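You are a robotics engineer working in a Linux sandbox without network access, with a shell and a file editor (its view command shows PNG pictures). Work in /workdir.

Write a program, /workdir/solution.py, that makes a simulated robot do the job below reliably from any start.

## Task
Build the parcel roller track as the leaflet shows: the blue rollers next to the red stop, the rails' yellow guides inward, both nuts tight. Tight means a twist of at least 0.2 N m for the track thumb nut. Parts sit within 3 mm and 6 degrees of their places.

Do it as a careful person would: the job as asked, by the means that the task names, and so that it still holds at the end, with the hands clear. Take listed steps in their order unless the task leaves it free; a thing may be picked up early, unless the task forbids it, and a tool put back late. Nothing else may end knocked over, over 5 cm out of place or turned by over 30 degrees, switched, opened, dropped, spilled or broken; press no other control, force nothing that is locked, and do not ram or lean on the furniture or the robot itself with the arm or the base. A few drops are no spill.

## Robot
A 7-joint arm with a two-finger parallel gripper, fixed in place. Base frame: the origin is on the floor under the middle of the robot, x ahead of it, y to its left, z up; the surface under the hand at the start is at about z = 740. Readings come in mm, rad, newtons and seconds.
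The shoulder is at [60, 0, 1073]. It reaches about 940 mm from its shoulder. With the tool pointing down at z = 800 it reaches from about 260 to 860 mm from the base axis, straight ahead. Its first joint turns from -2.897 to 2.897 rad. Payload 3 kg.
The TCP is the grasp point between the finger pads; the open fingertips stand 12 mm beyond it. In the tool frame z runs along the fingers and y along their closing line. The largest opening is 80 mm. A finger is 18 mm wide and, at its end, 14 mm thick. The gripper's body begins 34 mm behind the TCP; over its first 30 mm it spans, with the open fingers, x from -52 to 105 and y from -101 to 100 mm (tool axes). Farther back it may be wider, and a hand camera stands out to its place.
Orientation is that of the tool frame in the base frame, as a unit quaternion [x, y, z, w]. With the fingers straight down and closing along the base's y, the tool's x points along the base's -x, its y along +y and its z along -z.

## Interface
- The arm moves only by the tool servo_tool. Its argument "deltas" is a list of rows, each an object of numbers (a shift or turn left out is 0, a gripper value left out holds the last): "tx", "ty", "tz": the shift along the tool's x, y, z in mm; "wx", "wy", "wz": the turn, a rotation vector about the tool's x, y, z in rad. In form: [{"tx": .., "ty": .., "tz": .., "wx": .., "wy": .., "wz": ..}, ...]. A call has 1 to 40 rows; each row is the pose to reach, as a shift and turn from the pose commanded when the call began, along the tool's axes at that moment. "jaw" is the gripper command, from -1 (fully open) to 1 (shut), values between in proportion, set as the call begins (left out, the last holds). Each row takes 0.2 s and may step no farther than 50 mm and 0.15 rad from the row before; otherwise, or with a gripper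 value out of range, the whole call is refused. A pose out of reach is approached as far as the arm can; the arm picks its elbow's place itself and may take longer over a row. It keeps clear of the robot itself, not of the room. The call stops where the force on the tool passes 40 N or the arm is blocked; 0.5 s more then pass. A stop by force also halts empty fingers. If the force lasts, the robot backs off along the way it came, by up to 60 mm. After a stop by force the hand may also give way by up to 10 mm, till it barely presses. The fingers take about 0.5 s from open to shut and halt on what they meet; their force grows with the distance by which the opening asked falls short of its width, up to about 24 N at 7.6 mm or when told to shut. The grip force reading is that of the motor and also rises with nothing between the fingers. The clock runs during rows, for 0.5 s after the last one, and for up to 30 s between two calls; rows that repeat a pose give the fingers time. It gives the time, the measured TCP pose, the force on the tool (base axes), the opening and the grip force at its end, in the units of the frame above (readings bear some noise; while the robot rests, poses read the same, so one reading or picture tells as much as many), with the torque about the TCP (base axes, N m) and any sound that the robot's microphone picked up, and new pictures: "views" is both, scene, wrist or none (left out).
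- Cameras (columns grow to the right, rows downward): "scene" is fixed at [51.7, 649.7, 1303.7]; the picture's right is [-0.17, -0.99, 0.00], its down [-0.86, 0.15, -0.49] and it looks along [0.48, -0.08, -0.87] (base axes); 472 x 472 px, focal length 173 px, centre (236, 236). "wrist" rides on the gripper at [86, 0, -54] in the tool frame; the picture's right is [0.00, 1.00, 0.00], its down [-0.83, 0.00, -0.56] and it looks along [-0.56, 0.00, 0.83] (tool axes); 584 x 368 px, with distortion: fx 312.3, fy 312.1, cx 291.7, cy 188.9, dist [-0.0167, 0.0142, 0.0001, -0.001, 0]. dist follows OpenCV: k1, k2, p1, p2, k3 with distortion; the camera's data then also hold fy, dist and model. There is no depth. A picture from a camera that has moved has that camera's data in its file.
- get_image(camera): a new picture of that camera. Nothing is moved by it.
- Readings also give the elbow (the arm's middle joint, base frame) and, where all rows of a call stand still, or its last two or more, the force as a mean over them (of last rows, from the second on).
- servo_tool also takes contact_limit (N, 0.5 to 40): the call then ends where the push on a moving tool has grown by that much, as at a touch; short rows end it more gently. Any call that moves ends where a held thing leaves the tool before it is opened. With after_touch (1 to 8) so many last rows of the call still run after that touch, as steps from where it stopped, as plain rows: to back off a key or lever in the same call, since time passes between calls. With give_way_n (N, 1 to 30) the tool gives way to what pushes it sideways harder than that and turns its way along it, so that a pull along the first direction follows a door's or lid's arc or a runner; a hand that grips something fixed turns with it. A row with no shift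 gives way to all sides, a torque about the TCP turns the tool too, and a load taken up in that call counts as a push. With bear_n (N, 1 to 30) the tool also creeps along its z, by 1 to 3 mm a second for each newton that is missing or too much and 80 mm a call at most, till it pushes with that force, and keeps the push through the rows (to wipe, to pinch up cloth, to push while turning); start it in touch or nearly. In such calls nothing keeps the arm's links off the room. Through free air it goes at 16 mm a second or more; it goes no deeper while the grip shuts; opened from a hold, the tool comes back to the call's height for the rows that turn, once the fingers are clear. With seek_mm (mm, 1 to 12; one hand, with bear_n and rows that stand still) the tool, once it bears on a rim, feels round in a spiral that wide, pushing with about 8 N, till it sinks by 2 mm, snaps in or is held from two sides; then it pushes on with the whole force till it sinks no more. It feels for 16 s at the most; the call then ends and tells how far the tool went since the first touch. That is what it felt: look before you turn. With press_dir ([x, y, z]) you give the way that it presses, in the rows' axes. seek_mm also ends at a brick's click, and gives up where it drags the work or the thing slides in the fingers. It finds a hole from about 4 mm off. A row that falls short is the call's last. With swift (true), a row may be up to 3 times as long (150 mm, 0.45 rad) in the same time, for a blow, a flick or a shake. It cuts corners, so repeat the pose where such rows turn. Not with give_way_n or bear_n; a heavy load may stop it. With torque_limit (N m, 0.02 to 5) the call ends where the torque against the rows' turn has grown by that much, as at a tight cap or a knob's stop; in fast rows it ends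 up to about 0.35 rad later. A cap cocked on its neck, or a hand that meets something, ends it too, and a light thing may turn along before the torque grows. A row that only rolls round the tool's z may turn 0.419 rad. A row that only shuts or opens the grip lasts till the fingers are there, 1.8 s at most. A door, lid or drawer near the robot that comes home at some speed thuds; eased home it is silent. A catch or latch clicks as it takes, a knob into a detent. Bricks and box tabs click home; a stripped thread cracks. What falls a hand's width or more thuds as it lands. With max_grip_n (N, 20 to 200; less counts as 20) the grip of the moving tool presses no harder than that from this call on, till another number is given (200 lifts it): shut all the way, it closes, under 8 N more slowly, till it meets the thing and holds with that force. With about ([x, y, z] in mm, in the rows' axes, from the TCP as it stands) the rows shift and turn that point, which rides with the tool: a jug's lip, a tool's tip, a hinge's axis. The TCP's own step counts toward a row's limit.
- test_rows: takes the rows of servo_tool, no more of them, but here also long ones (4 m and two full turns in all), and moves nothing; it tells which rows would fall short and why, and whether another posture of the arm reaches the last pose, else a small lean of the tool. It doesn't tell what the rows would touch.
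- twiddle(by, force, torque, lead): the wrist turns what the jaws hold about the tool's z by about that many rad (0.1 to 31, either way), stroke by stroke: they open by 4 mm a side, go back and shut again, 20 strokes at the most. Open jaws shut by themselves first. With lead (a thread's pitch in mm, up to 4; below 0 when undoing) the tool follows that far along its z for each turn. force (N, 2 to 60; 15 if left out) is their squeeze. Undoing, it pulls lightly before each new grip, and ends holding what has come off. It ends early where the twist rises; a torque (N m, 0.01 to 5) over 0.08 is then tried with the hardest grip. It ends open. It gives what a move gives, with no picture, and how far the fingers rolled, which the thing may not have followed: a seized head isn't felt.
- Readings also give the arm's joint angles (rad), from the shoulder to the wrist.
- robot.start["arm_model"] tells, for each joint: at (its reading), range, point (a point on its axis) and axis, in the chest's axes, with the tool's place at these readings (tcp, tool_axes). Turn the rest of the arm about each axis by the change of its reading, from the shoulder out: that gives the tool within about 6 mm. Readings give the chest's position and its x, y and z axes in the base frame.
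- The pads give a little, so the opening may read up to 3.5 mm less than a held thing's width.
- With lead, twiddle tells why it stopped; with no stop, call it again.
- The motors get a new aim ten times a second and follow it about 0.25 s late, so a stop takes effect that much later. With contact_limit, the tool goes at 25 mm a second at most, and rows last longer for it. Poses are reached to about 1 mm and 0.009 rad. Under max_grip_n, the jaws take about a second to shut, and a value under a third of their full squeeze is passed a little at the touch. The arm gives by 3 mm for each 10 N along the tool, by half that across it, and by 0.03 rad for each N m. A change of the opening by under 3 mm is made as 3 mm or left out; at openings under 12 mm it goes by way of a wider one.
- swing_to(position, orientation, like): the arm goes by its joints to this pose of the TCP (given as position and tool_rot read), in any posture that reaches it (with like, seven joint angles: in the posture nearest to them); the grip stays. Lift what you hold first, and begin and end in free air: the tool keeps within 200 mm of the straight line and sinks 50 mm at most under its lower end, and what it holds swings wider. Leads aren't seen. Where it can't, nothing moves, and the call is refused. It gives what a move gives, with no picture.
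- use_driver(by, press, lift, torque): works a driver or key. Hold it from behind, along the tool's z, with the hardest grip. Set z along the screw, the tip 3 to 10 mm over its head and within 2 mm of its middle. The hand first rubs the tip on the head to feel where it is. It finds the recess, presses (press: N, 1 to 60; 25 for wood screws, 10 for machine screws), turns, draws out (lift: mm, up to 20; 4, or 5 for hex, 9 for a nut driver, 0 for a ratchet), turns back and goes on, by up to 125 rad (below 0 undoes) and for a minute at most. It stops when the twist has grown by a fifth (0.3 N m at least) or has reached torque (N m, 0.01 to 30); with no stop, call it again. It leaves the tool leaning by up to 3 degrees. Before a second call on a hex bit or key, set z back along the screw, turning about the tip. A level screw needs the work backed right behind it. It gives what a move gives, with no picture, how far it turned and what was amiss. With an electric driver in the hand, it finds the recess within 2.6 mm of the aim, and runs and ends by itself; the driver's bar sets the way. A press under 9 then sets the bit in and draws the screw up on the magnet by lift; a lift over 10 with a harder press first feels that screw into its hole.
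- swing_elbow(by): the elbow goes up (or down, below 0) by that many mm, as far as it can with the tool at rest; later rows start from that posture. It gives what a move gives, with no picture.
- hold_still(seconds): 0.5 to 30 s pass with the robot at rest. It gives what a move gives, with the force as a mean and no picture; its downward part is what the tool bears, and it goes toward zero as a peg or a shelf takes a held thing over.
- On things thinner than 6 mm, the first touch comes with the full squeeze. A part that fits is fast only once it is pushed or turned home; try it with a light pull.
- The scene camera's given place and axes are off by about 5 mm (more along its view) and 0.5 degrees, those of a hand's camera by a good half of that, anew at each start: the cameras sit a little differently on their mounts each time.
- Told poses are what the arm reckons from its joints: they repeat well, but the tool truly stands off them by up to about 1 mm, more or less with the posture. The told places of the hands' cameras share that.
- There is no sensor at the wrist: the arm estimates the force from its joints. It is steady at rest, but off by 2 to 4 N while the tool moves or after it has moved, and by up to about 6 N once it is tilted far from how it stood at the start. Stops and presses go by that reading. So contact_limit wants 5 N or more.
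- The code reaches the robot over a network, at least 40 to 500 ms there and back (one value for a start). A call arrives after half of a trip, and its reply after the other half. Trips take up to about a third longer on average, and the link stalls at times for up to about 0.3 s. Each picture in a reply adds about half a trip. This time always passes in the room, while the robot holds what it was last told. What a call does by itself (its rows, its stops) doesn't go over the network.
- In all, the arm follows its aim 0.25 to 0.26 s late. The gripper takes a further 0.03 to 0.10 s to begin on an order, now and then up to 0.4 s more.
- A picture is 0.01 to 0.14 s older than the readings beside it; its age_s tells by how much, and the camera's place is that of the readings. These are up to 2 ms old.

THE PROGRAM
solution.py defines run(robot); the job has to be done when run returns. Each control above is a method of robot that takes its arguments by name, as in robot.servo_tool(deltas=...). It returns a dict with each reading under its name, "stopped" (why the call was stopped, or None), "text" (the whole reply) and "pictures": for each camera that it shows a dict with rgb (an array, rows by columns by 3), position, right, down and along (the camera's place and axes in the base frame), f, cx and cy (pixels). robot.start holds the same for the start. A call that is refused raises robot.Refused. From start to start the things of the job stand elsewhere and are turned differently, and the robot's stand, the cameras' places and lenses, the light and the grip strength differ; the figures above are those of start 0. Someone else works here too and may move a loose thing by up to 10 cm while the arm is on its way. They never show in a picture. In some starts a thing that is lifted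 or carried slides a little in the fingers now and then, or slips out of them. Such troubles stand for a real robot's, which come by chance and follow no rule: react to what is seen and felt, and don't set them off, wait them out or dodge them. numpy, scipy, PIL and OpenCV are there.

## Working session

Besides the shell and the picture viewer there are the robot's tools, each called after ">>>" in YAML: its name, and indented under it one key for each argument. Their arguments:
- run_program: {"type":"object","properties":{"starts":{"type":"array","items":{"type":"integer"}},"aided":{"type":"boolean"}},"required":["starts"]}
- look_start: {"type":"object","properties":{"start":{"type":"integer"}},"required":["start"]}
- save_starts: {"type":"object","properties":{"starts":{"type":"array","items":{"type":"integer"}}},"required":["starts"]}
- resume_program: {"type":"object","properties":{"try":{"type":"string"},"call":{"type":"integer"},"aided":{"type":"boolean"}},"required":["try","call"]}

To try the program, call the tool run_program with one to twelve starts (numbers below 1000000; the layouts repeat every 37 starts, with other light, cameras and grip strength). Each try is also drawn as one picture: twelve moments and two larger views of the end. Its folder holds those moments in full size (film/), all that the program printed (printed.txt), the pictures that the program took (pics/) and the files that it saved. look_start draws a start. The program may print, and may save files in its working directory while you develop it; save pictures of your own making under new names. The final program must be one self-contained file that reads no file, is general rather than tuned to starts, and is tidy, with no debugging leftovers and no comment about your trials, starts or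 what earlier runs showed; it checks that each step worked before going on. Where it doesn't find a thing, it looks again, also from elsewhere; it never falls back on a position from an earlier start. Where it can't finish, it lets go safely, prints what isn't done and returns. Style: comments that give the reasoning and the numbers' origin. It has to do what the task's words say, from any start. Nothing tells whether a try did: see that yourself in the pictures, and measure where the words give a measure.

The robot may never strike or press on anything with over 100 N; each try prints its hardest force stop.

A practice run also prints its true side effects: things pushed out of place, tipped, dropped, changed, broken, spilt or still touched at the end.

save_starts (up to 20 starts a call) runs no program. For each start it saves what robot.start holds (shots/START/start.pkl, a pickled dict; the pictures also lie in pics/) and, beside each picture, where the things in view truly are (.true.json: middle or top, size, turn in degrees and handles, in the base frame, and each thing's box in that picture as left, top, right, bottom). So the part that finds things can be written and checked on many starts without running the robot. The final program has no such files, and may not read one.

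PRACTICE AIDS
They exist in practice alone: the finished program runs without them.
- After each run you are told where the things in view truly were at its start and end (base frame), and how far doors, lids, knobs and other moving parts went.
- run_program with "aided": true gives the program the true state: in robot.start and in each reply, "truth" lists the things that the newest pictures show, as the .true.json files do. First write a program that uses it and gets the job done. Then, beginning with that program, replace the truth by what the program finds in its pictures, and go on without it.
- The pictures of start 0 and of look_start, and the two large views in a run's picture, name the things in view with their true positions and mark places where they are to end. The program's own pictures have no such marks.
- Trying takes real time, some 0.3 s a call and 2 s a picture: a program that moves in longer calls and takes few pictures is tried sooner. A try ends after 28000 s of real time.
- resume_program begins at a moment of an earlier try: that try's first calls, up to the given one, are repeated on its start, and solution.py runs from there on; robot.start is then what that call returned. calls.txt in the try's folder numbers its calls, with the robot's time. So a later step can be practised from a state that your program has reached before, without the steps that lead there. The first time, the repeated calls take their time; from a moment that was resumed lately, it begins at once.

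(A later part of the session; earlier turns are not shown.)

View /workdir/tmp/m.png

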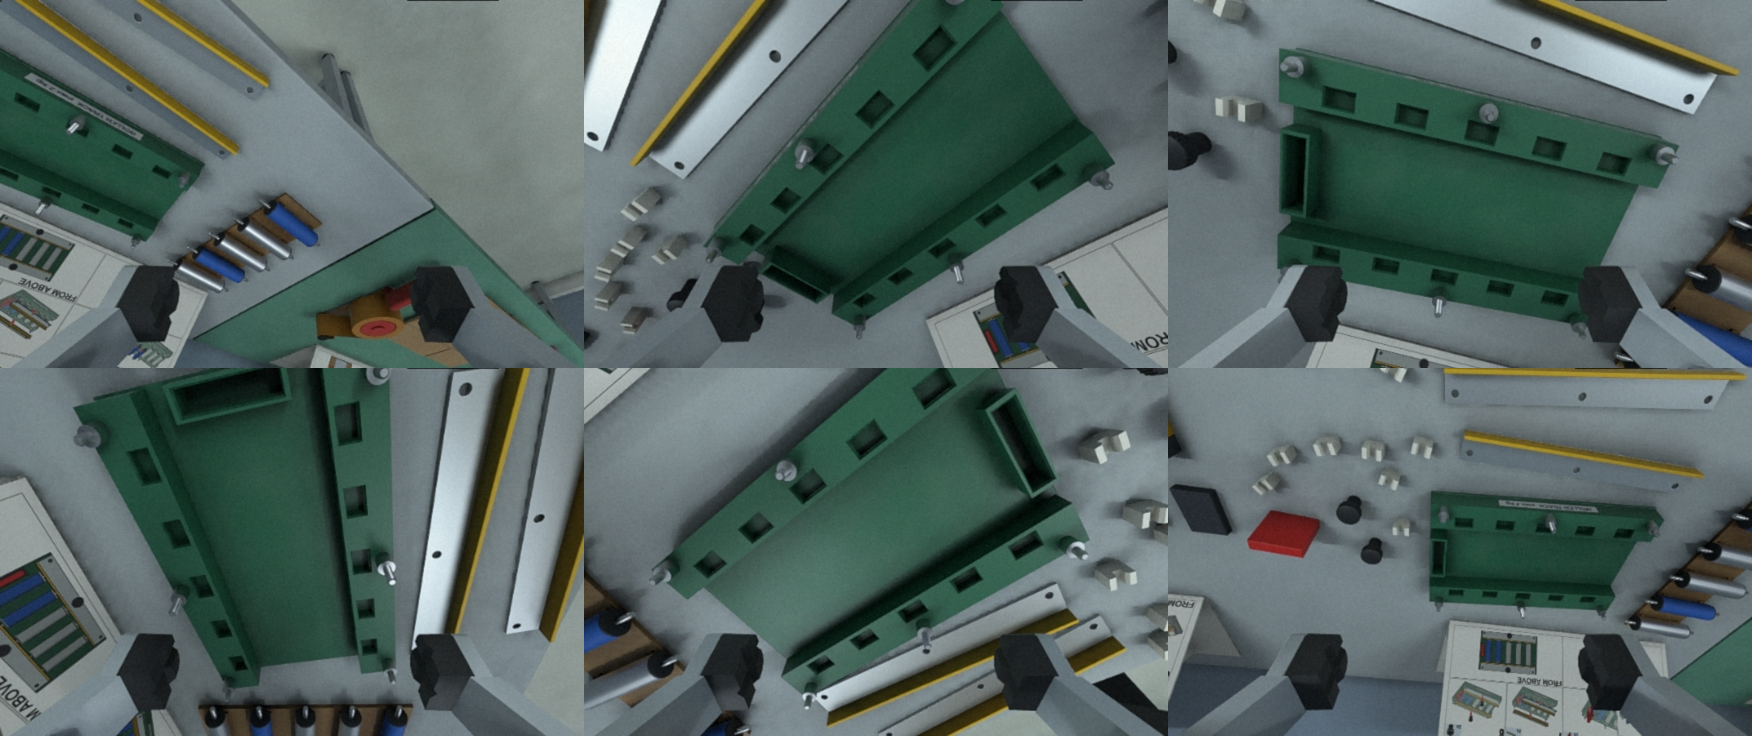

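```bash
cd /workdir; cat src/s4_search.py | sed -n 1,400p
```

```text
# ---------------------------------------------------------------- finding parts

SUPPORTED = 70.0                          # farther from its middle, a part may hang over the table's edge


class Part:
    def __init__(self, kind, pose, score=1.0):
        self.kind, self.shape, self.pose = kind, kind.shape, pose
        self.score = score                # how well the pictures bore this pose out
        self.sure = False                 # whether it has been doubted, and found there again

    @property
    def middle(self):
        return apply(self.pose, self.kind.middle)

    @property
    def core(self):
        return apply(self.pose, self.kind.core)

    @property
    def skin(self):
        return apply(self.pose, self.shape.skin)

    @property
    def bottom(self):
        return apply(self.pose, self.shape.corners)[:, 2].min()

    def distance(self, points):
        return self.shape.distance(apply(inverse(self.pose), np.atleast_2d(points)))


def edge_scores(view, kind, axes, middles, slack):
    """For a part turned this way at each of many places: how much of its outline has an edge close by."""
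    scores = np.zeros(len(middles))
    tiles = np.rint(middles[:, :2] / 80) @ (1, 1000)          # within a tile the same edges show
    for tile in np.unique(tiles):
        places = middles[tiles == tile]
        sample = places.mean(0)
        points, tangents = kind.shape.outline(kind.pose(sample, axes), view.eye)
        points, tangents = (each[::1 + len(each) // 120] @ axes.T for each in (points - kind.middle, tangents))
        along = view.project(sample + points + tangents) - view.project(sample + points)
        bins = np.rint(np.arctan2(along[:, 0], -along[:, 1]) / (np.pi / 8)).astype(int) % 8
        edges = view.edge_map(int(np.ceil(slack * view.focal[0] / norm(sample - view.eye))))
        column, row = view.whole(view.project(places[:, None] + points))
        scores[tiles == tile] = edges[bins, row, column].sum(1) / max(1, len(points))
    return scores


def standing_guesses(view, kind, near, within):
    """Rough poses in which a part, standing as it is laid out, has its colour and its edges where the picture has."""
    colour = view.coloured(kind.colour) & view.open
    pixels = np.argwhere(colour[::2, ::2])[:, ::-1] * 2
    if len(pixels) == 0:
        return []
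    spots = view.land(pixels, TABLE + kind.raised + kind.height(kind.stance))
    # A part that spans under 18 px can't be told from others.
    keep = np.linalg.norm(spots - view.eye, axis=1) < min(kind.radius * view.focal[0] / 9, 900)
    if near is not None:
        keep &= np.linalg.norm((spots - near)[:, :2], axis=1) < within
    spots = spots[keep][np.unique(np.rint(spots[keep, :2] / (1.4 * kind.slack)), axis=0, return_index=True)[1]]
    likely = np.where(view.open, colour, 0.6)
    likely[[0, -1]] = likely[:, [0, -1]] = 0.6
    found = []
    for yaw in np.arange(0, kind.period + 1e-6, 2 * kind.slack / kind.radius):
        axes = turn(Z * yaw) @ kind.stance
        share = view.read(likely, view.project(spots[:, None] + (kind.core - kind.middle) @ axes.T)).mean(1)
        middles = spots[share > 0.76]
        scores = edge_scores(view, kind, axes, middles, kind.slack)
        found += [Part(kind, kind.pose(middle, axes), score) for middle, score in zip(middles, scores) if score > 0.4]
    return found


def unexplained(view, kind, bodies):
    """The pixels of a kind's colour that no known body accounts for. A leaflet's paper is much like cream."""
    colour = np.uint8(view.coloured(kind.colour) & view.open)
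    for body in bodies:
        if body.kind in (kind, LEAFLET):
            colour[cv2.dilate(view.silhouette(body.shape, body.pose), np.ones((7, 7))) > 0] = 0
    if kind is STEEL:                     # its colour is also that of any edge on the table
        return colour > 0
    _, patches, sizes, _ = cv2.connectedComponentsWithStats(colour)
    largest = (2.5 * kind.radius * view.focal[0] / (view.eye[2] - TABLE - 50)) ** 2
    return (patches > 0) & (sizes[:, cv2.CC_STAT_AREA] < largest)[patches]


def carved(views, kind, bodies, grid, reach, doubt):
    """Where on a grid a part's middle may be: two pictures show its colour there. And where the rest of
    it may be, up to so many cells from there: no picture, or with doubt one at most, shows another colour."""
    pixels = [view.project(grid) for view in views]
    coloured = np.array([view.read(view.coloured(kind.colour), at) & view.inside(at) for view, at in zip(views, pixels)])
    fresh = np.array([view.read(unexplained(view, kind, bodies), at) for view, at in zip(views, pixels)])
    middles = (coloured.sum(0) > 1) & ((coloured & fresh).sum(0) > 1 - doubt)
    close = maximum_filter(middles, 2 * reach + 1)
    against, witnesses = np.zeros((2, *close.shape), int)
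    for view, at, has_colour in zip(views, pixels, coloured):
        shown = view.shows(grid[close])
        generous = cv2.dilate(np.uint8(view.coloured(kind.colour)), np.ones((7, 7)))
        against[close] += shown & (view.read(generous, at[close]) == 0)
        witnesses[close] += shown & has_colour[close]
    possible = close & (against <= doubt)
    return middles & possible & (witnesses > 1), possible


def fallen_guesses(views, kind, bodies, near, doubt):
    """Rough poses of a part that may lie any way up and on top of others, from pictures of several sides."""
    slack, span = max(kind.slack, 2), kind.radius + 100
    cell = 1.4 * slack
    border = int(kind.radius / cell) + 2
    grid = np.moveaxis(np.mgrid[-span:span:cell, -span:span:cell, cell / 2:100:cell], 0, -1) + (*near[:2], TABLE)
    starts, possible = (np.pad(each, border) for each in carved(views, kind, bodies, grid, border, doubt))
    size, strides = possible.shape, possible.strides
    starts, possible = np.flatnonzero(starts), possible.ravel()
    fallen_guesses.n = len(starts)  #D

    def holding(cells, offsets):
        """Those of the cells round which all the offsets may be inside the part."""
        for step in np.rint(offsets / cell).astype(int) @ strides:
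            cells = cells[possible[cells + step]]
        return cells

    def stepped(reach):
        """Angles all round, right angles among them, so fine that points this far out miss by the slack at most."""
        return all_round(4 * max(1, round(np.pi * reach / slack / 4)))

    core = kind.core - kind.middle
    spine = np.unique(np.outer(core @ kind.axis, kind.axis), axis=0)
    girth = np.linalg.norm(np.cross(kind.shape.corners - kind.middle, kind.axis), axis=1).max()
    along_x = np.array([np.roll(kind.axis, k) for k in range(3)])     # takes the part's axis to x
    found = []
    for rise in wrapped(stepped(kind.radius)):
        if not -np.pi / 2 * (kind.period != np.pi) - 1e-6 < rise < np.pi / 2 + 1e-6:
            continue                      # what looks the same from both ends need only point upward
        for yaw in stepped(kind.radius * np.cos(rise)):
            aimed = turn(Z * yaw) @ turn(-Y * rise)
            on_spine = holding(starts, spine @ (aimed @ along_x).T)
            for spin in (stepped(girth) if kind.shape.boxes else [0]) if len(on_spine) else []:
                axes = aimed @ turn(X * spin) @ along_x
                cells = np.unravel_index(holding(on_spine, core @ axes.T), size)
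                middles = grid[tuple(np.array(cells) - border)]
                dip = max(0, kind.radius - SUPPORTED) * abs(np.sin(rise))
                middles = middles[middles[:, 2] > TABLE + kind.height(axes) - dip - 1.5 * slack]
                if len(middles):
                    scores = np.mean([edge_scores(view, kind, axes, middles, slack) for view in views], axis=0)
                    found += [Part(kind, kind.pose(middles[k], axes), scores[k]) for k in np.argsort(-scores)[:3]]
    return found


def sheen(view, roller):
    """Steel has the table's colour, but its brightness runs in streaks along the tube: this
    is the share of the brightness' variance that lies across it."""
    across = unit(np.cross(roller.pose[:3, 2], view.eye - roller.middle))
    offsets = np.mgrid[-10:11:2, -42:43:6].transpose(1, 2, 0)
    points = roller.middle + offsets @ np.array([across, roller.pose[:3, 2]])
    shown = view.shows(points.reshape(-1, 3)).reshape(points.shape[:2]).all(0)
    if shown.sum() < 5:
        return 0.0
    bright = view.read(view.tones[..., 2], view.project(points[:, shown]))
    return float(bright.mean(1).var() / (bright.var() + 0.003))


def footness(view, pose):
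    """For a stop thought to lie in this pose: above zero if its foot is indeed there. The faint bend
    between chamfer and face shows 2.6 mm beyond the end's strong edge at the foot, and 1.6 at the top."""
    points = [[(7 * np.sign(pose[2, 0]), y, z) for z in np.arange(-4, 6, 0.1)] for y in range(-20, 21)]
    strip = cv2.remap(view.rgb, np.float32(view.project(apply(pose, points))), None, cv2.INTER_CUBIC)
    profile = np.log(strip.mean(0) + 4)
    edge = np.linalg.norm(np.diff(profile[:60], axis=0), axis=1).argmax()
    chamfer, either, face = profile[edge + np.array([12, 21, 31])]
    return norm(either - face) - norm(either - chamfer)


def filling(view, part):
    """The share of a part's inner points in sight that have its colour."""
    return view.read(view.coloured(part.kind.colour), view.project(part.core[view.shows(part.core)])).mean()


def likeness(view, part, new=True):
    """How well the picture bears out a part at this pose, from 0 to 1: its edges are there, and
    its colour fills its silhouette without going on around it. None if too little of it would show."""
    # A roller's thin black caps and shiny axle blur its edges.
    support, shown = view.support(part.shape, part.pose, 1.4 if part.kind in ROLLERS else 0.8)
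    shown /= max(1, len(part.shape.outline(part.pose, view.eye)[0]))
    if shown < 0.4 or not view.shows(part.core).any():
        return None
    colour, fill = view.coloured(part.kind.colour), filling(view, part)
    body = view.silhouette(part.shape, part.pose)
    ring = (cv2.dilate(body, np.ones((11, 11))) > cv2.dilate(body, np.ones((5, 5)))) & view.open
    spill = colour[ring].mean() if ring.any() else 0.0
    if part.kind is STEEL:
        fill, spill = fill * sheen(view, part) if new else 1.0, 0.0
    elif not new:                         # a face in the shade may take on the frame's green
        fill += 0.35
    part.info = getattr(part, "info", []) + [(round(support, 2), round(fill, 2), round(spill, 2), round(shown, 2))]  #D
    return support * min(1.0, fill / 0.8) * min(1.0, 1.2 - spill) * min(1.0, 0.5 + 0.6 * shown)


def refined(views, part, slack, new=True):
    """The part fitted to the pictures, from a pose within about slack of the true one.
    One picture alone doesn't tell height or tilt, so then these stay as they are."""
    kind, tilt = part.kind, slack / part.kind.radius
    if len(views) == 1:
        spread = (slack, slack, 0, 0, 0, tilt)
    else:
        spread = (slack, slack, slack, tilt, tilt, tilt)
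    reach = slack * views[0].focal[0] / norm(part.middle - views[0].eye)
    reaches = [max(1.0, reach * share) for share in (1.3, 1, 0.7, 0.5, 0.3, 0.2)]
    better = Part(kind, fit(views, kind.shape, part.pose, spread, kind.middle, reaches=reaches))
    scores = [score for score in (likeness(view, better, new) for view in views) if score is not None]
    better.score = np.mean(scores) if 2 * len(scores) > len(views) else 0.0
    return better


def plausibility(part, bodies):
    """0 for a part that would be sunk in the table or a known body, 1 for one that rests
    on them; one that doesn't may still lie on something unknown."""
    skin = part.skin
    over = np.where(np.linalg.norm(skin - part.middle, axis=1) < SUPPORTED, skin[:, 2] - TABLE, np.abs(skin[:, 2] - TABLE))
    gaps = np.min([over] + [body.distance(skin) for body in bodies
                            if norm(body.middle - part.middle) < body.kind.radius + part.kind.radius], axis=0)
    return 0.0 if np.mean(gaps < -1.5) > 0.02 else 1.0 if gaps.min() < 2.5 else 0.85


def fitted(views, rough):
    """Fits the likeliest of the rough guesses, passing over those close to one already tried."""
    if not rough:
        return []
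    kind = rough[0].kind
    rough = sorted(rough, key=lambda part: -part.score)
    marks = np.array([apply(part.pose, [kind.middle, kind.core[0], kind.shape.corners[-1]]) for part in rough])
    waiting, tried = np.ones(len(rough), bool), []
    while waiting.any() and len(tried) < 40:
        k = waiting.argmax()
        tried.append(refined(views, rough[k], kind.slack + len(views) // 2))
        waiting &= np.linalg.norm(marks - marks[k], axis=2).max(1) > 3 * kind.slack
        if tried[-1].score > 0.8 and len(views) == 1:
            waiting &= tried[-1].distance(marks[:, 0]) > 3
    return tried


def distinct(ranked, enough):
    """Those that score enough and don't overlap one ranked before them."""
    found = []
    for part in ranked:
        if part.score > enough and all(other.distance(part.core).min() > 2 for other in found):
            found.append(part)
    return found


def polished(views, part, new=True):
    """Edges that run close together catch each other's points, so the fit is
    begun anew from all round, and with the part laid flat on its nearest face."""
    kind, up = part.kind, part.pose[2, :3]
    face = np.where(np.abs(up) == np.abs(up).max(), np.sign(up), 0)
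    if not kind.shape.boxes and face[2] == 0:
        face = unit(up * (1, 1, 0))
    flat = part.pose[:3, :3] @ turn(np.cross(face, up)) if len(views) > 1 else part.pose[:3, :3]
    starts = [kind.pose(part.middle + side * kind.slack * way, axes)
              for way, axes in zip((X, Y, Z)[:1 + len(views)], (part.pose[:3, :3], flat, flat)) for side in (-1, 1)]
    return max([part] + [refined(views, Part(kind, start), 1.5, new) for start in starts], key=lambda each: each.score)


def search(view, kind, near=None, within=0, enough=0.68):
    """The parts of a kind that the picture shows standing as they are laid out, the surest first."""
    tried = fitted([view], standing_guesses(view, kind, near, within))
    return distinct(sorted(tried, key=lambda part: -part.score), enough)


def search_fallen(views, kind, bodies, near, doubt):
    """Those that pictures from several sides show round a place, in any pose."""
    def ranked(parts):
        """Of two poses that both fit, the one that accounts for more edges is right: the other hides some."""
        for part in parts:
            part.score *= plausibility(part, bodies)
        return sorted(parts, key=lambda part: -part.score * np.sqrt(
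            sum(len(view.outline(part.shape, part.pose)[0]) for view in views)))

    tried = ranked(fitted(views, fallen_guesses(views, kind, bodies, near, doubt)))
    best = [refined(views, part, 1) for part in tried[:4] + distinct(tried, 0.45)[1:4] if part.score > 0.4]
    tried = ranked([polished(views, part) for part in best])
    search_fallen.tried = tried  #D
    return distinct(tried, 0.6)


def calibration(views, told, guess):
    """The camera's mount and the frame's pose that fit pictures taken with open fingers."""
    def unknowns(x):
        mount = nudged(told, x[:6])
        for view in views:
            view.pose = view.tool @ mount
        return mount, nudged(guess, np.r_[x[6:9], 0, 0, x[9]])

    def residuals(x):
        _, pose = unknowns(x)
        return np.concatenate([misfit(view, each, pose) for view, each in zip(views, on_frame)]
                              + [misfit(view, each, view.tool) for view, each in zip(views, on_pads)])

    x, pads = np.zeros(10), pad_shape()
    for reach in (10, 8, 6, 5, 4, 3, 3, 5, 4, 3, 2, 2, 1.5, 1, 1):
        _, pose = unknowns(x)
        on_frame = [view.match(FRAME.shape, pose, reach) for view in views]
        on_pads = [view.match(pads, view.tool, reach) for view in views] if x.any() and reach < 6 else []
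        x = solve(residuals, x, np.array([3, 3, 3, 0.01, 0.01, 0.01, 5, 5, 0.1, 0.03]), reach)
    return unknowns(x)
```

```bash
cd /workdir; cat src/s3_vision.py; cat dev/lib.py
```

```text
# ---------------------------------------------------------------- pictures

ANY = (-9, 9)
COLOURS = {                               # ranges of View.tones, about twice as wide as the parts' own
    "green": [(-0.35, 0.25), (-9, -0.25), ANY, ANY],
    "cream": [(0.04, 0.25), (-0.12, 0.12), (-1.1, 9), ANY],
    "paper": [(0.025, 0.15), (-0.05, 0.12), (-0.8, 9), ANY],
    "steel": [(-0.2, 0.15), (-0.2, 0.15), ANY, (0.04, 9)],
    "blue": [(-9, -0.45), (-9, 0), ANY, ANY],
    "red": [(0.2, 1.0), (0.65, 9), ANY, ANY],
    "yellow": [(0.5, 9), (0.05, 0.45), ANY, ANY],
    "black": [(-0.25, 0.15), (-0.2, 0.15), (-9, -0.65), ANY],
    "table": [(-0.06, 0.04), (-0.1, 0.06), (-1.0, 0.35), ANY],
}


def tool_pose(reply):
    return pose_of(reply["position"], Rotation.from_quat(reply["tool_rot"]).as_matrix())


def told_mount(reply):
    """The hand camera's pose in the tool frame, as the robot tells it."""
    picture = reply["pictures"]["wrist"]
    axes = Rotation.from_matrix(np.array([picture["right"], picture["down"], picture["along"]]).T)
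    return inverse(tool_pose(reply)) @ pose_of(picture["position"], axes.as_matrix())


class View:
    """One picture of the hand camera, with the camera's pose and the bodies known to be in the way."""

    def __init__(self, reply, mount, tint=None):
        picture = reply["pictures"]["wrist"]
        self.rgb = np.asarray(picture["rgb"], np.float32)
        self.tool = tool_pose(reply)
        self.pose = self.tool @ mount     # from the tool's pose, so that the arm's own error cancels
        self.focal = np.array([picture["f"], picture.get("fy", picture["f"])])
        self.centre = np.array([picture["cx"], picture["cy"]])
        self.lens = np.array(picture.get("dist", np.zeros(5)), float)
        self.fingers = finger_shape(reply["width"], margin=1.0)
        self.tint = tint                  # the table's warmth and redness, once they are known
        self.maps = {}
        self.screens = []                 # (shape, pose) of other bodies that may hide things

    @property
    def eye(self):
        return self.pose[:3, 3]

    def project(self, points):
        """Pixels of points in the base frame; what is behind the camera lands far outside."""
        seen = (points - self.eye) @ self.pose[:3, :3]
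        depth = np.maximum(seen[..., 2], 1e-3)
        x, y = np.clip(seen[..., 0] / depth, -2, 2), np.clip(seen[..., 1] / depth, -2, 2)
        k1, k2, p1, p2, k3 = self.lens
        r2 = x * x + y * y
        gain = 1 + r2 * (k1 + r2 * (k2 + r2 * k3))
        bent = np.stack([x * gain + 2 * p1 * x * y + p2 * (r2 + 2 * x * x),
                         y * gain + 2 * p2 * x * y + p1 * (r2 + 2 * y * y)], axis=-1)
        return bent * self.focal + self.centre

    def rays(self, pixels):
        matrix = np.array([[self.focal[0], 0, self.centre[0]], [0, self.focal[1], self.centre[1]], [0, 0, 1]])
        flat = cv2.undistortPoints(np.asarray(pixels, float).reshape(-1, 1, 2), matrix, self.lens).reshape(-1, 2)
        return np.c_[flat, np.ones(len(flat))] @ self.pose[:3, :3].T

    def land(self, pixels, height):
        """Where the pixels' rays meet the level plane at this height."""
        rays = self.rays(pixels)
        return self.eye + rays * ((height - self.eye[2]) / np.minimum(rays[:, 2], -1e-3))[:, None]

    def inside(self, pixels, border=4):
        rows, columns = self.rgb.shape[:2]
        return ((pixels > border) & (pixels < np.array([columns, rows]) - 1 - border)).all(-1)

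    def whole(self, pixels):
        """The columns and the rows of the picture's pixels nearest to those given."""
        rows, columns = self.rgb.shape[:2]
        return np.moveaxis(np.clip(np.rint(pixels), 0, [columns - 1, rows - 1]).astype(int), -1, 0)

    def read(self, image, pixels):
        column, row = self.whole(pixels)
        return image[row, column]

    def shows(self, points):
        """Which points are in the picture and behind neither the fingers nor a known body."""
        shown = self.inside(self.project(points))
        for shape, pose in [(self.fingers, self.tool)] + self.screens:
            back = inverse(pose)
            shown &= ~shape.hides(apply(back, points), apply(back, self.eye))
        return shown

    def outline(self, shape, pose):
        """A shape's edge points that show (own coordinates), their pixels and the edges' normals there."""
        points, tangents = shape.outline(pose, self.eye)
        if pose is not self.tool:         # the pads are not behind the fingers
            shown = self.shows(apply(pose, points))
            points, tangents = points[shown], tangents[shown]
        pixels = self.project(apply(pose, points))
        along = unit(self.project(apply(pose, points + 0.2 * tangents)) - pixels)
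        return points, pixels, np.c_[-along[:, 1], along[:, 0]]

    @cached_property
    def channels(self):
        """Brightness and two colour differences. The cream blocks differ from the grey table
        by only 8 % in blue, but colour has little grain, so that difference counts double."""
        red, green, blue = np.moveaxis(self.rgb, 2, 0)
        return np.dstack([(red + green + blue) / 3, red + green - 2 * blue, (red - green) / 2])

    @cached_property
    def grain(self):
        """The usual slope of the channels per pixel: most of a picture is plain, so this is its noise."""
        slopes = gaussian_filter1d(cv2.blur(self.channels, (1, 3)), 0.6, axis=1, order=1)
        return float(np.percentile(np.linalg.norm(slopes, axis=2), 45))

    def least_slope(self, brightness):
        """What counts as an edge: well over the grain, and steeper than a soft shadow's 1 % per pixel."""
        return 2 * self.grain + 0.012 * brightness

    @cached_property
    def tones(self):
        """Warmth, redness and brightness as logarithms, counted from the table's, and local contrast."""
        red, green, blue = np.moveaxis(np.log(cv2.GaussianBlur(self.rgb, (0, 0), 1.0) + 4), 2, 0)
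        tones = np.dstack([(red + green) / 2 - blue, red - green, (red + green + blue) / 3])
        if self.tint is not None:
            table = (np.abs(tones[..., :2] - self.tint) < 0.025).all(2)
            tones -= np.median(tones[table], axis=0) if table.mean() > 0.03 else (*self.tint, np.log(140))
        bright = tones[..., 2]
        contrast = np.sqrt(np.abs(cv2.blur(bright ** 2, (11, 11)) - cv2.blur(bright, (11, 11)) ** 2))
        return np.dstack([tones, contrast])

    def coloured(self, colour):
        if colour not in self.maps:
            low, high = np.array(COLOURS[colour]).T
            self.maps[colour] = ((self.tones > low) & (self.tones < high)).all(2)
        return self.maps[colour]

    def silhouette(self, shape, pose):
        mask = np.zeros(self.rgb.shape[:2], np.uint8)
        for corners in shape.hulls:
            pixels = self.project(apply(pose, corners))
            cv2.fillConvexPoly(mask, cv2.convexHull(np.rint(pixels).astype(np.int32)), 1)
        return mask

    @cached_property
    def open(self):
        """The pixels that the fingers leave free."""
        return cv2.dilate(self.silhouette(self.fingers, self.tool), np.ones((5, 5))) == 0

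    @cached_property
    def ridges(self):
        """For eight directions of the normal, how clearly each pixel is such an edge (0 to 1)."""
        smooth = cv2.GaussianBlur(self.channels, (0, 0), 0.8)
        dx, dy = (cv2.Sobel(smooth, cv2.CV_32F, *order, scale=1 / 8) for order in ((1, 0), (0, 1)))
        angle = 0.5 * np.arctan2(2 * (dx * dy).sum(2), (dx * dx - dy * dy).sum(2))
        slope = np.sqrt((dx * dx + dy * dy).sum(2))
        grid = np.dstack(np.meshgrid(*map(np.arange, slope.shape[::-1]))).astype(np.float32)
        across = np.dstack([np.cos(angle), np.sin(angle)])
        crest = np.all([slope >= cv2.remap(slope, grid + k * across, None, cv2.INTER_LINEAR) for k in (-1, 1)], 0)
        strength = crest * np.clip(slope / self.least_slope(smooth[..., 0]) - 0.6, 0, 1)
        return [strength * np.maximum(np.cos(2 * (angle - k * np.pi / 8)), 0) ** 2 for k in range(8)]

    def edge_map(self, radius):
        """The ridges spread over so many pixels, weakening with distance; 0.4 where nothing can be seen."""
        if radius not in self.maps:
            spread = [np.mean([cv2.dilate(ridge.astype(np.float32), np.ones((2 * r + 1, 2 * r + 1)))
                               for r in (radius - 1, radius)], axis=0) for ridge in self.ridges]
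            self.maps[radius] = np.where(self.open, np.array(spread), 0.4)
            self.maps[radius][:, [0, -1]] = self.maps[radius][:, :, [0, -1]] = 0.4
        return self.maps[radius]

    def edges_near(self, pixels, normals, reach):
        """For each pixel, how far along its normal the clearest edge within reach lies (nan: none)."""
        steps = np.arange(-np.ceil(2 * reach) - 5, np.ceil(2 * reach) + 6) / 2
        along = np.c_[normals[:, 1], -normals[:, 0]]
        spots = (pixels[:, None, None] + steps[None, :, None, None] * normals[:, None, None]
                 + np.arange(-1, 2)[None, None, :, None] * along[:, None, None])
        spots = spots.reshape(len(pixels), -1, 2).astype(np.float32)
        strip = cv2.remap(self.channels, spots, None, cv2.INTER_CUBIC, borderMode=cv2.BORDER_REPLICATE)
        profile = strip.reshape(len(pixels), len(steps), 3, 3).mean(2)
        slope = 2 * np.linalg.norm(gaussian_filter1d(profile, 1.2, axis=1, order=1, mode="nearest"), axis=2)
        before, here, after = slope[:, 4:-6], slope[:, 5:-5], slope[:, 6:-4]
        steps = steps[5:-5]
        floor = self.least_slope(profile[:, :, 0].mean(1, keepdims=True))
        peaks = np.where((here >= before) & (here > after) & (here > floor), np.sqrt(here), 0)
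        best = (peaks * np.exp(-0.5 * (steps / reach) ** 2)).argmax(1)
        pick = np.arange(len(pixels)), best
        bend = np.minimum(before[pick] - 2 * here[pick] + after[pick], -1e-6)
        offsets = steps[best] + 0.25 * (before[pick] - after[pick]) / bend
        return np.where(peaks[pick] > 0, offsets, np.nan)

    def match(self, shape, pose, reach):
        """Pairs a shape's edge points with edges in the picture: points, edge pixels, normals."""
        points, pixels, normals = self.outline(shape, pose)
        if len(points) == 0:
            return points, pixels, normals
        offsets = self.edges_near(pixels, normals, reach)
        found = np.isfinite(offsets)
        return points[found], (pixels + offsets[:, None] * normals)[found], normals[found]

    def support(self, shape, pose, within=0.8):
        """The share of a shape's shown edge points that lie within so many pixels of an edge, and their number.
        Points of a rare direction count more, or two long parallel lines would pass for a roller."""
        _, pixels, normals = self.outline(shape, pose)
        if len(pixels) == 0:
            return 0.0, 0
        alike = (np.abs(normals @ normals.T) > np.cos(20 * DEG)).sum(1)
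        met = np.abs(self.edges_near(pixels, normals, within / 0.8)) < within
        return float(np.average(met, weights=alike ** -0.6)), len(pixels)


def misfit(view, pairs, pose):
    """How far, in pixels, each paired point lies from its edge."""
    points, pixels, normals = pairs
    return ((view.project(apply(pose, points)) - pixels) * normals).sum(1)


def solve(residuals, x, spread, reach):
    """One robust least-squares step from x, each unknown drawn lightly to zero on the scale of its
    spread. Pairs that miss by over half the reach count ever less."""
    now = residuals(x)
    slopes = np.array([residuals(x + 1e-3 * nudge) - now for nudge in np.diag(spread)]).T / 1e-3
    step, pull = np.zeros(len(x)), 0.1 * np.eye(len(x))
    for _ in range(8):
        weighted = slopes.T / (1 + ((now + slopes @ step) / (reach / 2)) ** 2)
        step = -np.linalg.solve(weighted @ slopes + pull, weighted @ now + pull @ (x / spread))
    return x + step * spread


def fit(views, shape, guess, spread, pivot, axes=np.eye(3), reaches=(4, 3, 2, 1.5, 1, 1)):
    """Moves a shape until its edges lie on the pictures'. spread tells for three shifts along the axes
    and three turns about a point of the shape how far off the guess may be; zero holds that one fixed."""
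    spread = np.array(spread, float)
    free = spread > 0

    def moved(x):
        twist = np.zeros(6)
        twist[free] = x
        return nudged(guess @ pose_of(pivot), twist, axes) @ pose_of(-pivot)

    x = np.zeros(free.sum())
    for reach in reaches:
        pairs = [view.match(shape, moved(x), reach) for view in views]
        x = solve(lambda x: np.concatenate([misfit(*each, moved(x)) for each in zip(views, pairs)]),
                  x, spread[free], reach)
    return moved(x)


import pickle,glob,os,sys
from scipy.optimize import least_squares
_src=''.join(open(f).read() for f in sorted(glob.glob('/workdir/src/s*.py')))
exec(compile(_src,'solution','exec'))
def overlay(v,items,sc=2,crop=None):
    im=cv2.resize(v.rgb[:,:,::-1].astype('u1'),None,fx=sc,fy=sc,interpolation=cv2.INTER_CUBIC)
    for sh,po in items:
        _,px,n=v.outline(sh,po)
        if not len(px): continue
        off=v.edges_near(px,n,1.0)
        for u,o in zip((px+0.5)*sc-0.5,off):
            cv2.circle(im,(int(round(u[0])),int(round(u[1]))),1 if sc>2 else 0,(0,255,0) if abs(o)<0.8 else (255,0,255),-1)
    if crop is not None:
        c=((v.project(np.array(crop[0],float))+0.5)*sc).astype(int); h=crop[1]
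        im=cv2.copyMakeBorder(im,h,h,h,h,0); c=np.clip(c,0,[im.shape[1]-2*h,im.shape[0]-2*h]); im=im[c[1]:c[1]+2*h,c[0]:c[0]+2*h]
    return im
def grid(ims,cols,out='/workdir/tmp/m.png'):
    ims=list(ims)
    while len(ims)%cols: ims.append(np.zeros_like(ims[0]))
    cv2.imwrite(out,np.vstack([np.hstack(ims[i:i+cols]) for i in range(0,len(ims),cols)]))
KINDS={k.name:k for k in (FRAME,BLOCK,STEEL,BLUE,STOP,RAIL,NUT,LEAFLET)}
def load(run,n):
    d=pickle.load(open(glob.glob(f'/workdir/runs/{run}*/p{n:03d}.pkl')[0],'rb'))
    v=View(d['reply'],d['mount'],d['tint']); v.bodies=[Part(KINDS[k],p) for k,p in d['bodies']]; v.reply=d['reply']
    return v
import time
def note(*a): pass
def f2(x): return np.array2string(np.array(x,float),precision=2,suppress_small=True,max_line_width=200).replace('\n','')
def hunt(run,ns,kind,near=None,top=6,show=True,doubt=0):
    vs=[load(run,n) for n in ns]; bodies=vs[-1].bodies; fr=bodies[0]
    for v in vs: v.screens=[(b.shape,b.pose) for b in bodies]
    if near is None: near=vs[1].land(vs[1].centre[None],TABLE+20)[0]
    t=time.time(); f=search_fallen(vs,kind,bodies,near,doubt); print(fallen_guesses.n,'starts',round(time.time()-t,1),'s')
    for p in f+[None]+sorted(search_fallen.tried,key=lambda p:-p.score)[:top]:
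        print('--' if p is None else ' '.join([f2(apply(inverse(fr.pose),p.middle)),'up',f2(p.pose[2,:3]),f2([p.score]),f2(np.array(getattr(p,'info',[[0]]))[:,0]),str([len(v.outline(p.shape,p.pose)[0]) for v in vs])]))
    if show:
        p=(f+sorted(search_fallen.tried,key=lambda p:-p.score)+[None])[0]
        sc=4 if kind.radius<30 else 2 if kind.radius<80 else 1.2
        grid([overlay(v,[(p.shape,p.pose)] if p else [],sc,(p.middle if p else near,200)) for v in vs],len(vs))
    return vs,f
```

```bash
cd /workdir; cat src/s7_table.py
```

```text
# ---------------------------------------------------------------- what is where

CELL = 5.0                                # of the maps of the table
GRID = np.dstack([*np.mgrid[-1000:1000:CELL, -1000:1000:CELL], np.full((400, 400), TABLE)])


def cells(points):
    return tuple(np.clip(np.rint(points[:, :2] / CELL).astype(int) + 200, 0, 399).T)


def room(tool, opening, obstacles):
    """The least gap between the hand at this pose and the table or an obstacle."""
    hand = hand_shape(round(opening))
    gap = apply(tool, hand.corners)[:, 2].min() - TABLE
    return gap if gap < 0 else min(gap, hand.gap(apply(inverse(tool), obstacles)))


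class Bench:
    """Keeps track of the things on the table, and takes the hand about between them."""

    def __init__(self, arm, seats):
        self.arm, self.seats = arm, seats
        self.mount = told_mount(arm.robot.start)
        self.tint = None
        self.frame = self.leaflet = None
        self.loose = []
        self.board = np.empty((0, 3))     # points on the board under the rollers
        self.held = None                  # the part in the fingers ...
        self.hold = None                  # ... and its pose in the tool frame
        self.bare = np.zeros(GRID.shape[:2], bool)        # where the table has been seen with nothing on it
        self.tabletop = np.zeros_like(self.bare)          # between the kit's parts there surely is table

    def bodies(self, but=()):
        seated = [seat for seat in self.seats if seat.part]
        for seat in seated:
            seat.part.pose = self.frame.pose @ shifted(seat.pose, Z * seat.thread)
        if self.held:
            self.held.pose = self.arm.pose @ self.hold
        known = [self.frame, self.leaflet, self.held] + [seat.part for seat in seated] + self.loose
        return [part for part in known if part and part not in but]

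    def missing(self):
        """The kinds of which fewer parts are known than seats are empty."""
        known = Counter(part.kind for part in self.loose + [self.held] if part)
        return list(Counter(seat.kind for seat in self.seats if not seat.part) - known)

    def obstacles(self, *but):
        """Points all over the known bodies."""
        points = np.vstack([self.board] + [body.skin for body in self.bodies(but=(*but, self.held))])
        return points[points[:, 2] > TABLE + 1]

    def relief(self, *but):
        """A map of how high they reach."""
        heights, points = np.full(GRID.shape[:2], TABLE), self.obstacles(*but)
        np.maximum.at(heights, cells(points), points[:, 2])
        return heights

    def free_spots(self, part):
        """A few places on the bare table near a part, and the map of how much room there is round each place."""
        free = self.bare & self.tabletop & (self.relief(part) == TABLE)
        free[cells(part.skin)] |= part.bottom < TABLE + 2
        space = CELL * cv2.distanceTransform(np.uint8(free), cv2.DIST_L2, 5)
        reach = np.linalg.norm((GRID - self.arm.shoulder)[..., :2], axis=2)
        merit = np.minimum(space, 100) - 0.06 * np.linalg.norm(GRID - part.middle, axis=2)
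        merit[np.abs(reach - 570) > 170] = -np.inf
        spots = []
        for _ in range(6):
            spots.append(GRID.reshape(-1, 3)[merit.argmax()])
            merit[np.linalg.norm(GRID - spots[-1], axis=2) < 40] = -np.inf
        return spots, space

    # ---- moving

    def travel(self, *goals, **options):
        """Through the goals, 8 mm clear of all that is on the way, but no higher: a part that slips
        out then doesn't bounce far. Things that aren't of the kit, like the scanner, are under 30 tall."""
        arm = self.arm
        load = hand_shape(round(max(arm.width, options.get("opening", 0)))).skin
        if self.held:
            load = np.vstack([load, apply(self.hold, self.held.shape.skin)])
        unseen = 62 if STOP in self.missing() else 30
        tops = cv2.dilate(np.maximum(self.relief(), TABLE + unseen), np.ones((5, 5))) + 8
        way = [arm.pose] + [arm.within_reach(pose) for pose in arm.through(goals, 25)]
        loads = (apply(pose, load) for pose in way)
        heights = [pose[2, 3] + max(0, (tops[cells(each)] - each[:, 2]).max()) for pose, each in zip(way, loads)]
        # Without dips; up a row early and down a row late, because the arm cuts corners.
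        heights = np.minimum(np.maximum.accumulate(heights), np.maximum.accumulate(heights[::-1])[::-1])
        way = [shifted(pose, Z * (height - pose[2, 3])) for pose, height in zip(way, maximum_filter(heights, 3))]
        arm.move(way[0], *way, way[-1], goals[-1], stride=30, **options)

    def limber(self):
        """Mends the arm's posture if its third joint has strayed. The upper arm stands
        upright with the tool 530 out and 40 under the shoulder, which is clear of everything."""
        arm = self.arm
        if abs(arm.reply["joint angles"][2]) > 1 and not self.held:
            yaw = np.clip(arm.bearing(arm.pose[:3, 3]), -90 * DEG, 90 * DEG)
            with suppress(Trouble):
                self.travel(pose_of(arm.shoulder + level(yaw) * 530 - Z * 40, facing(yaw)))
            if arm.pose[2, 3] > TABLE + 250:
                arm.untwist()

    # ---- looking

    def view(self):
        return View(self.arm.reply, self.mount, self.tint)

    def screened(self, view, *but):
        view.screens = [(body.shape, body.pose) for body in self.bodies(but)]
        return view

    def view_from(self, tool):
        jaws = {} if self.held else {"opening": 80}
        self.limber()
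        try:
            self.travel(tool, picture=True, **jaws)
        except Slipped:
            raise
        except Trouble:                   # a picture from a little short of there does as well
            self.arm.go(self.arm.pose, picture=True, **jaws)
        return self.view()

    def look(self, target, distance, aside=0.0, pitch=0.0):
        """A picture centred on a place, from the robot's side of it or so far round to the left."""
        arm, obstacles = self.arm, self.obstacles()
        axes = facing(arm.bearing(target) + aside * DEG, pitch * DEG)
        camera = axes @ self.mount[:3, :]
        tool = pose_of(target - camera[:, 2] * distance - camera[:, 3], axes)
        for _ in range(10):
            reach = norm((tool[:3, 3] - arm.shoulder)[:2])
            if arm.strain(tool) < 6 and room(shifted(tool, -Z * 10), 80, obstacles) > 10 and reach > NEAREST:
                break
            tool = shifted(tool, level(arm.bearing(target)) * (30 if reach < 400 else -30))
        return self.view_from(tool)

    def find_frame(self):
        """Sweeps the table from high up, to both sides of where the hand starts."""
        start = self.arm.bearing(self.arm.pose[:3, 3])
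        for aside, radius in [(a, 430) for a in (0, 35, 70, -35, -70)] + [(a, 340) for a in (-52, -17, 17, 52, 90)]:
            yaw = start + aside * DEG
            if abs(yaw) > 110 * DEG:      # farther round the arm meets the robot's body
                continue
            tool = pose_of(self.arm.shoulder * (1, 1, 0) + level(yaw) * radius + Z * (TABLE + 290), facing(yaw, 8 * DEG))
            for frame in search(self.view_from(tool), FRAME, enough=0.35)[:1]:
                note("frame?", frame.middle, frame.score, frame.info)  #D
                if self.calibrate(frame):
                    return
        raise GiveUp("the frame is nowhere to be seen")

    def calibrate(self, frame):
        """The camera sits up to 7 mm off its told place. Pictures of the frame from four sides agree
        only with the true mount, and the pads in them show where the TCP is; all is solved together."""
        views = [self.look(frame.middle, 260, aside, pitch) for aside, pitch in ((-60, 0), (0, -12), (65, 0), (130, -8))]
        mount, pose = calibration(views, self.mount, frame.pose)
        poses = [pose, pose @ pose_of(axes=turn(Z * np.pi))]      # only the socket tells its ends apart
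        supports = [np.mean([view.support(frame.shape, each)[0] for view in views]) for each in poses]
        note("calibrated", mount[:3, 3], supports, pose[:3, 3], heading(pose[:3, 0]) / DEG)  #D
        if max(supports) < 0.6:
            return False
        pose = poses[np.argmax(supports)]
        self.mount, self.frame = mount, Part(FRAME, pose)
        # Most of what lies round the frame is bare table: that gives the colour that all others are counted from.
        ring = apply(pose, level(all_round(300)) * (200, 140, 0))
        tones = [view.read(view.tones, view.project(ring[self.screened(view).shows(ring)])) for view in views]
        self.tint = np.median(np.vstack(tones), axis=0)[:2]
        return True

    def find_frame_again(self):
        """For a frame that has been pushed or moved; it is taken not to have been turned round."""
        frame = self.frame
        views = [self.look(frame.middle, 280, aside, -8) for aside in (-30, 40)]
        before = frame.pose

        def support_from(guess):
            frame.pose = min((guess @ twin for twin in twins(FRAME)), key=lambda pose: turn_between(pose, before))
            for reaches in ((8, 6, 4), (3, 2, 1, 1)):         # the parts in it move with it, and hide other edges
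                screened = [self.screened(view, frame) for view in views]
                frame.pose = fit(screened, frame.shape, frame.pose, (5, 5, 0, 0, 0, 0.04), FRAME.middle, reaches=reaches)
            support = np.mean([view.support(frame.shape, frame.pose)[0] for view in views])
            note("  frame again", support, (inverse(before) @ frame.pose)[:3, 3], turn_between(before, frame.pose) / DEG)  #D
            return support

        guesses = (each.pose for view in views for each in search(view, FRAME, apply(before, FRAME.middle), 200, 0.2)[:2])
        if support_from(before) < 0.55 and not any(support_from(guess) > 0.55 for guess in guesses):
            frame.pose = before

    def find_leaflet(self):
        """It stands close behind the frame, so the hand has to know of it."""
        for aside in (5, 20, -10, 35, -25):
            yaw = self.arm.bearing(self.frame.middle) + aside * DEG
            view = self.view_from(pose_of(self.frame.middle - level(yaw) * 220 + Z * 280, facing(yaw, 25 * DEG)))
            found = search(self.screened(view), LEAFLET, self.frame.middle, 450, enough=0.5)
            note("leaflet", [(apply(inverse(self.frame.pose), p.pose[:3, 3]), p.score) for p in found[:2]])  #D
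            if found:
                self.leaflet = min(found, key=lambda board: norm(board.middle - self.frame.middle))
                return

    def review(self, view):
        """Brings the map of the bare table and the loose parts up to date with a picture.
        Forgets the parts that are plainly not where they were, and returns them."""
        pixels = view.project(GRID)
        plain = cv2.erode(np.uint8(view.coloured("table") & view.open), np.ones((5, 5))) > 0
        self.bare |= view.read(plain, pixels) & view.inside(pixels) & (np.linalg.norm(GRID - view.eye, axis=2) < 500)
        gone = []
        for part in list(self.loose):
            in_sight = self.screened(view, part).shows(part.core).mean()
            away = norm(part.middle - view.eye)
            if in_sight < 0.4 or away > 420:
                continue
            again = refined([view], part, 1.5, new=False)
            if again.score < 0.7:
                again = polished([view], again, new=False)
            if again.score > 0.6:         # of two sightings the nearer counts more
                if again.score * 300 / away > part.score or norm(again.middle - part.middle) > 1.5 and again.score > 0.75:
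                    part.pose, part.score = again.pose, again.score * 300 / away
            elif (in_sight > 0.9 and again.score < 0.45 and not part.sure
                  and (part.kind is STEEL or filling(view, part) < 0.9)):
                gone.append(part)
                self.loose.remove(part)
                note("  gone", part.kind.name, self.local(part.middle), again.score, getattr(again, "info", None))  #D
        return gone

    def local(self, points):
        return apply(inverse(self.frame.pose), points)

    def admit(self, part, view):
        """Takes note of a newly found part, if it is within reach and in no known body's place."""
        if (norm((part.middle - self.arm.shoulder)[:2]) < 950
                and all(body.distance(part.core).min() > 0.5 for body in self.bodies())):
            note("  new", part.kind.name, self.local(part.middle), "up", part.pose[2, :3], part.score, part.info)  #D
            part.score *= 300 / norm(part.middle - view.eye)
            self.loose.append(part)

    def scan(self, view, kinds, near=None, within=0):
        """Searches a picture for parts of these kinds that stand as they were laid out."""
        for kind in kinds:
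            self.screened(view, *(part for part in self.loose if part.kind is kind))
            for part in search(view, kind, near, within):
                self.admit(part, view)
                if kind in ROLLERS and part in self.loose:
                    self.board = np.vstack([self.board, apply(part.pose, BOARD)])

    def find_foot(self, stop):
        """A fit can't tell the stop's ends apart. If it stands, that is taken to be
        on its foot; if it lies, each end is looked at from close by."""
        def from_close(pose):
            aside = wrapped(heading(pose[:3, 2]) - self.arm.bearing(pose[:3, 3]) - 45 * DEG) / DEG + 45
            return footness(self.look(pose[:3, 3] + Z * 7, 120, np.clip(aside, -100, 190)), pose)

        poses = [stop.pose, STOP.pose(stop.middle, stop.pose[:3, :3] @ turn(Y * np.pi))]
        marks = [from_close(pose) if abs(pose[2, 0]) > 0.7 else pose[2, 2] for pose in poses]
        note("  foot", marks)  #D
        stop.pose = poses[np.argmax(marks)]

    def spots(self):
        """Places to search: rings round the frame, as far as the arm can work."""
        places = [apply(self.frame.pose, level(angle * DEG) * radius)
                  for radius in (270, 440) for angle in (20, -30, -90, -160, 160, 70)]
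        return [place for place in places if 330 < norm((place - self.arm.shoulder)[:2]) < 900]

    def survey(self):
        """Looks over the table, from up to three sides, until all parts of the kit are found."""
        for aside, place in product((0, 60, -60), self.spots()):
            if not self.missing():
                break
            view = self.look(place, 310, aside, -8)
            self.review(view)
            self.scan(view, self.missing())
        things = np.vstack([apply(body.pose, body.shape.corners) for body in self.loose + [self.frame]])
        outline = cv2.convexHull(np.array(cells(things), np.int32)[::-1].T.copy())
        self.tabletop |= cv2.dilate(cv2.fillConvexPoly(np.zeros(GRID.shape[:2]), outline, 1), np.ones((9, 9))) > 0
        note("survey", Counter(p.kind.name for p in self.loose))  #D

    def hunt(self, kind, place):
        """Finds a part that has fallen or been moved: at the place where it was lost, round it, or
        anywhere on the table. Whatever it has knocked away there is searched for with it."""
        wanted, place = {kind}, np.r_[place[:2], TABLE + 20]
        ring = [place + aside for aside in level(all_round(6) + self.arm.bearing(place)) * 150]
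        for attempt, spot in enumerate([place, place] + ring + self.spots()):
            if not wanted & set(self.missing()):
                return
            if not 300 < norm((spot - self.arm.shoulder)[:2]) < 920:
                continue
            distance = max(180, 130 + kind.radius) + (50 if attempt else 0)
            views = [self.look(spot, distance, aside, -8) for aside in ((-50, 50, 160) if attempt == 1 else (-95, 0, 110))]
            wanted |= {part.kind for view in views for part in self.review(view)}
            for each in wanted & set(self.missing()):
                views = [self.screened(view) for view in views]
                note("  hunt", each.name, attempt, self.local(spot), round(time.process_time()))  #D
                for part in search_fallen(views, each, self.bodies(), spot, doubt=attempt == 1):
                    if each in self.missing():
                        self.admit(part, views[1])
                    if each is STOP and part in self.loose:
                        self.find_foot(part)

    def seek_anew(self, part):
        """Forgets how a part lies, and finds it again. If it turns up just there, it is
        merely hard to see, as in the shade, and one picture no longer counts against it."""
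        self.loose = [other for other in self.loose if other is not part]
        self.hunt(part.kind, part.middle)
        for other in self.loose:
            other.sure |= norm(other.middle - part.middle) < 3
```

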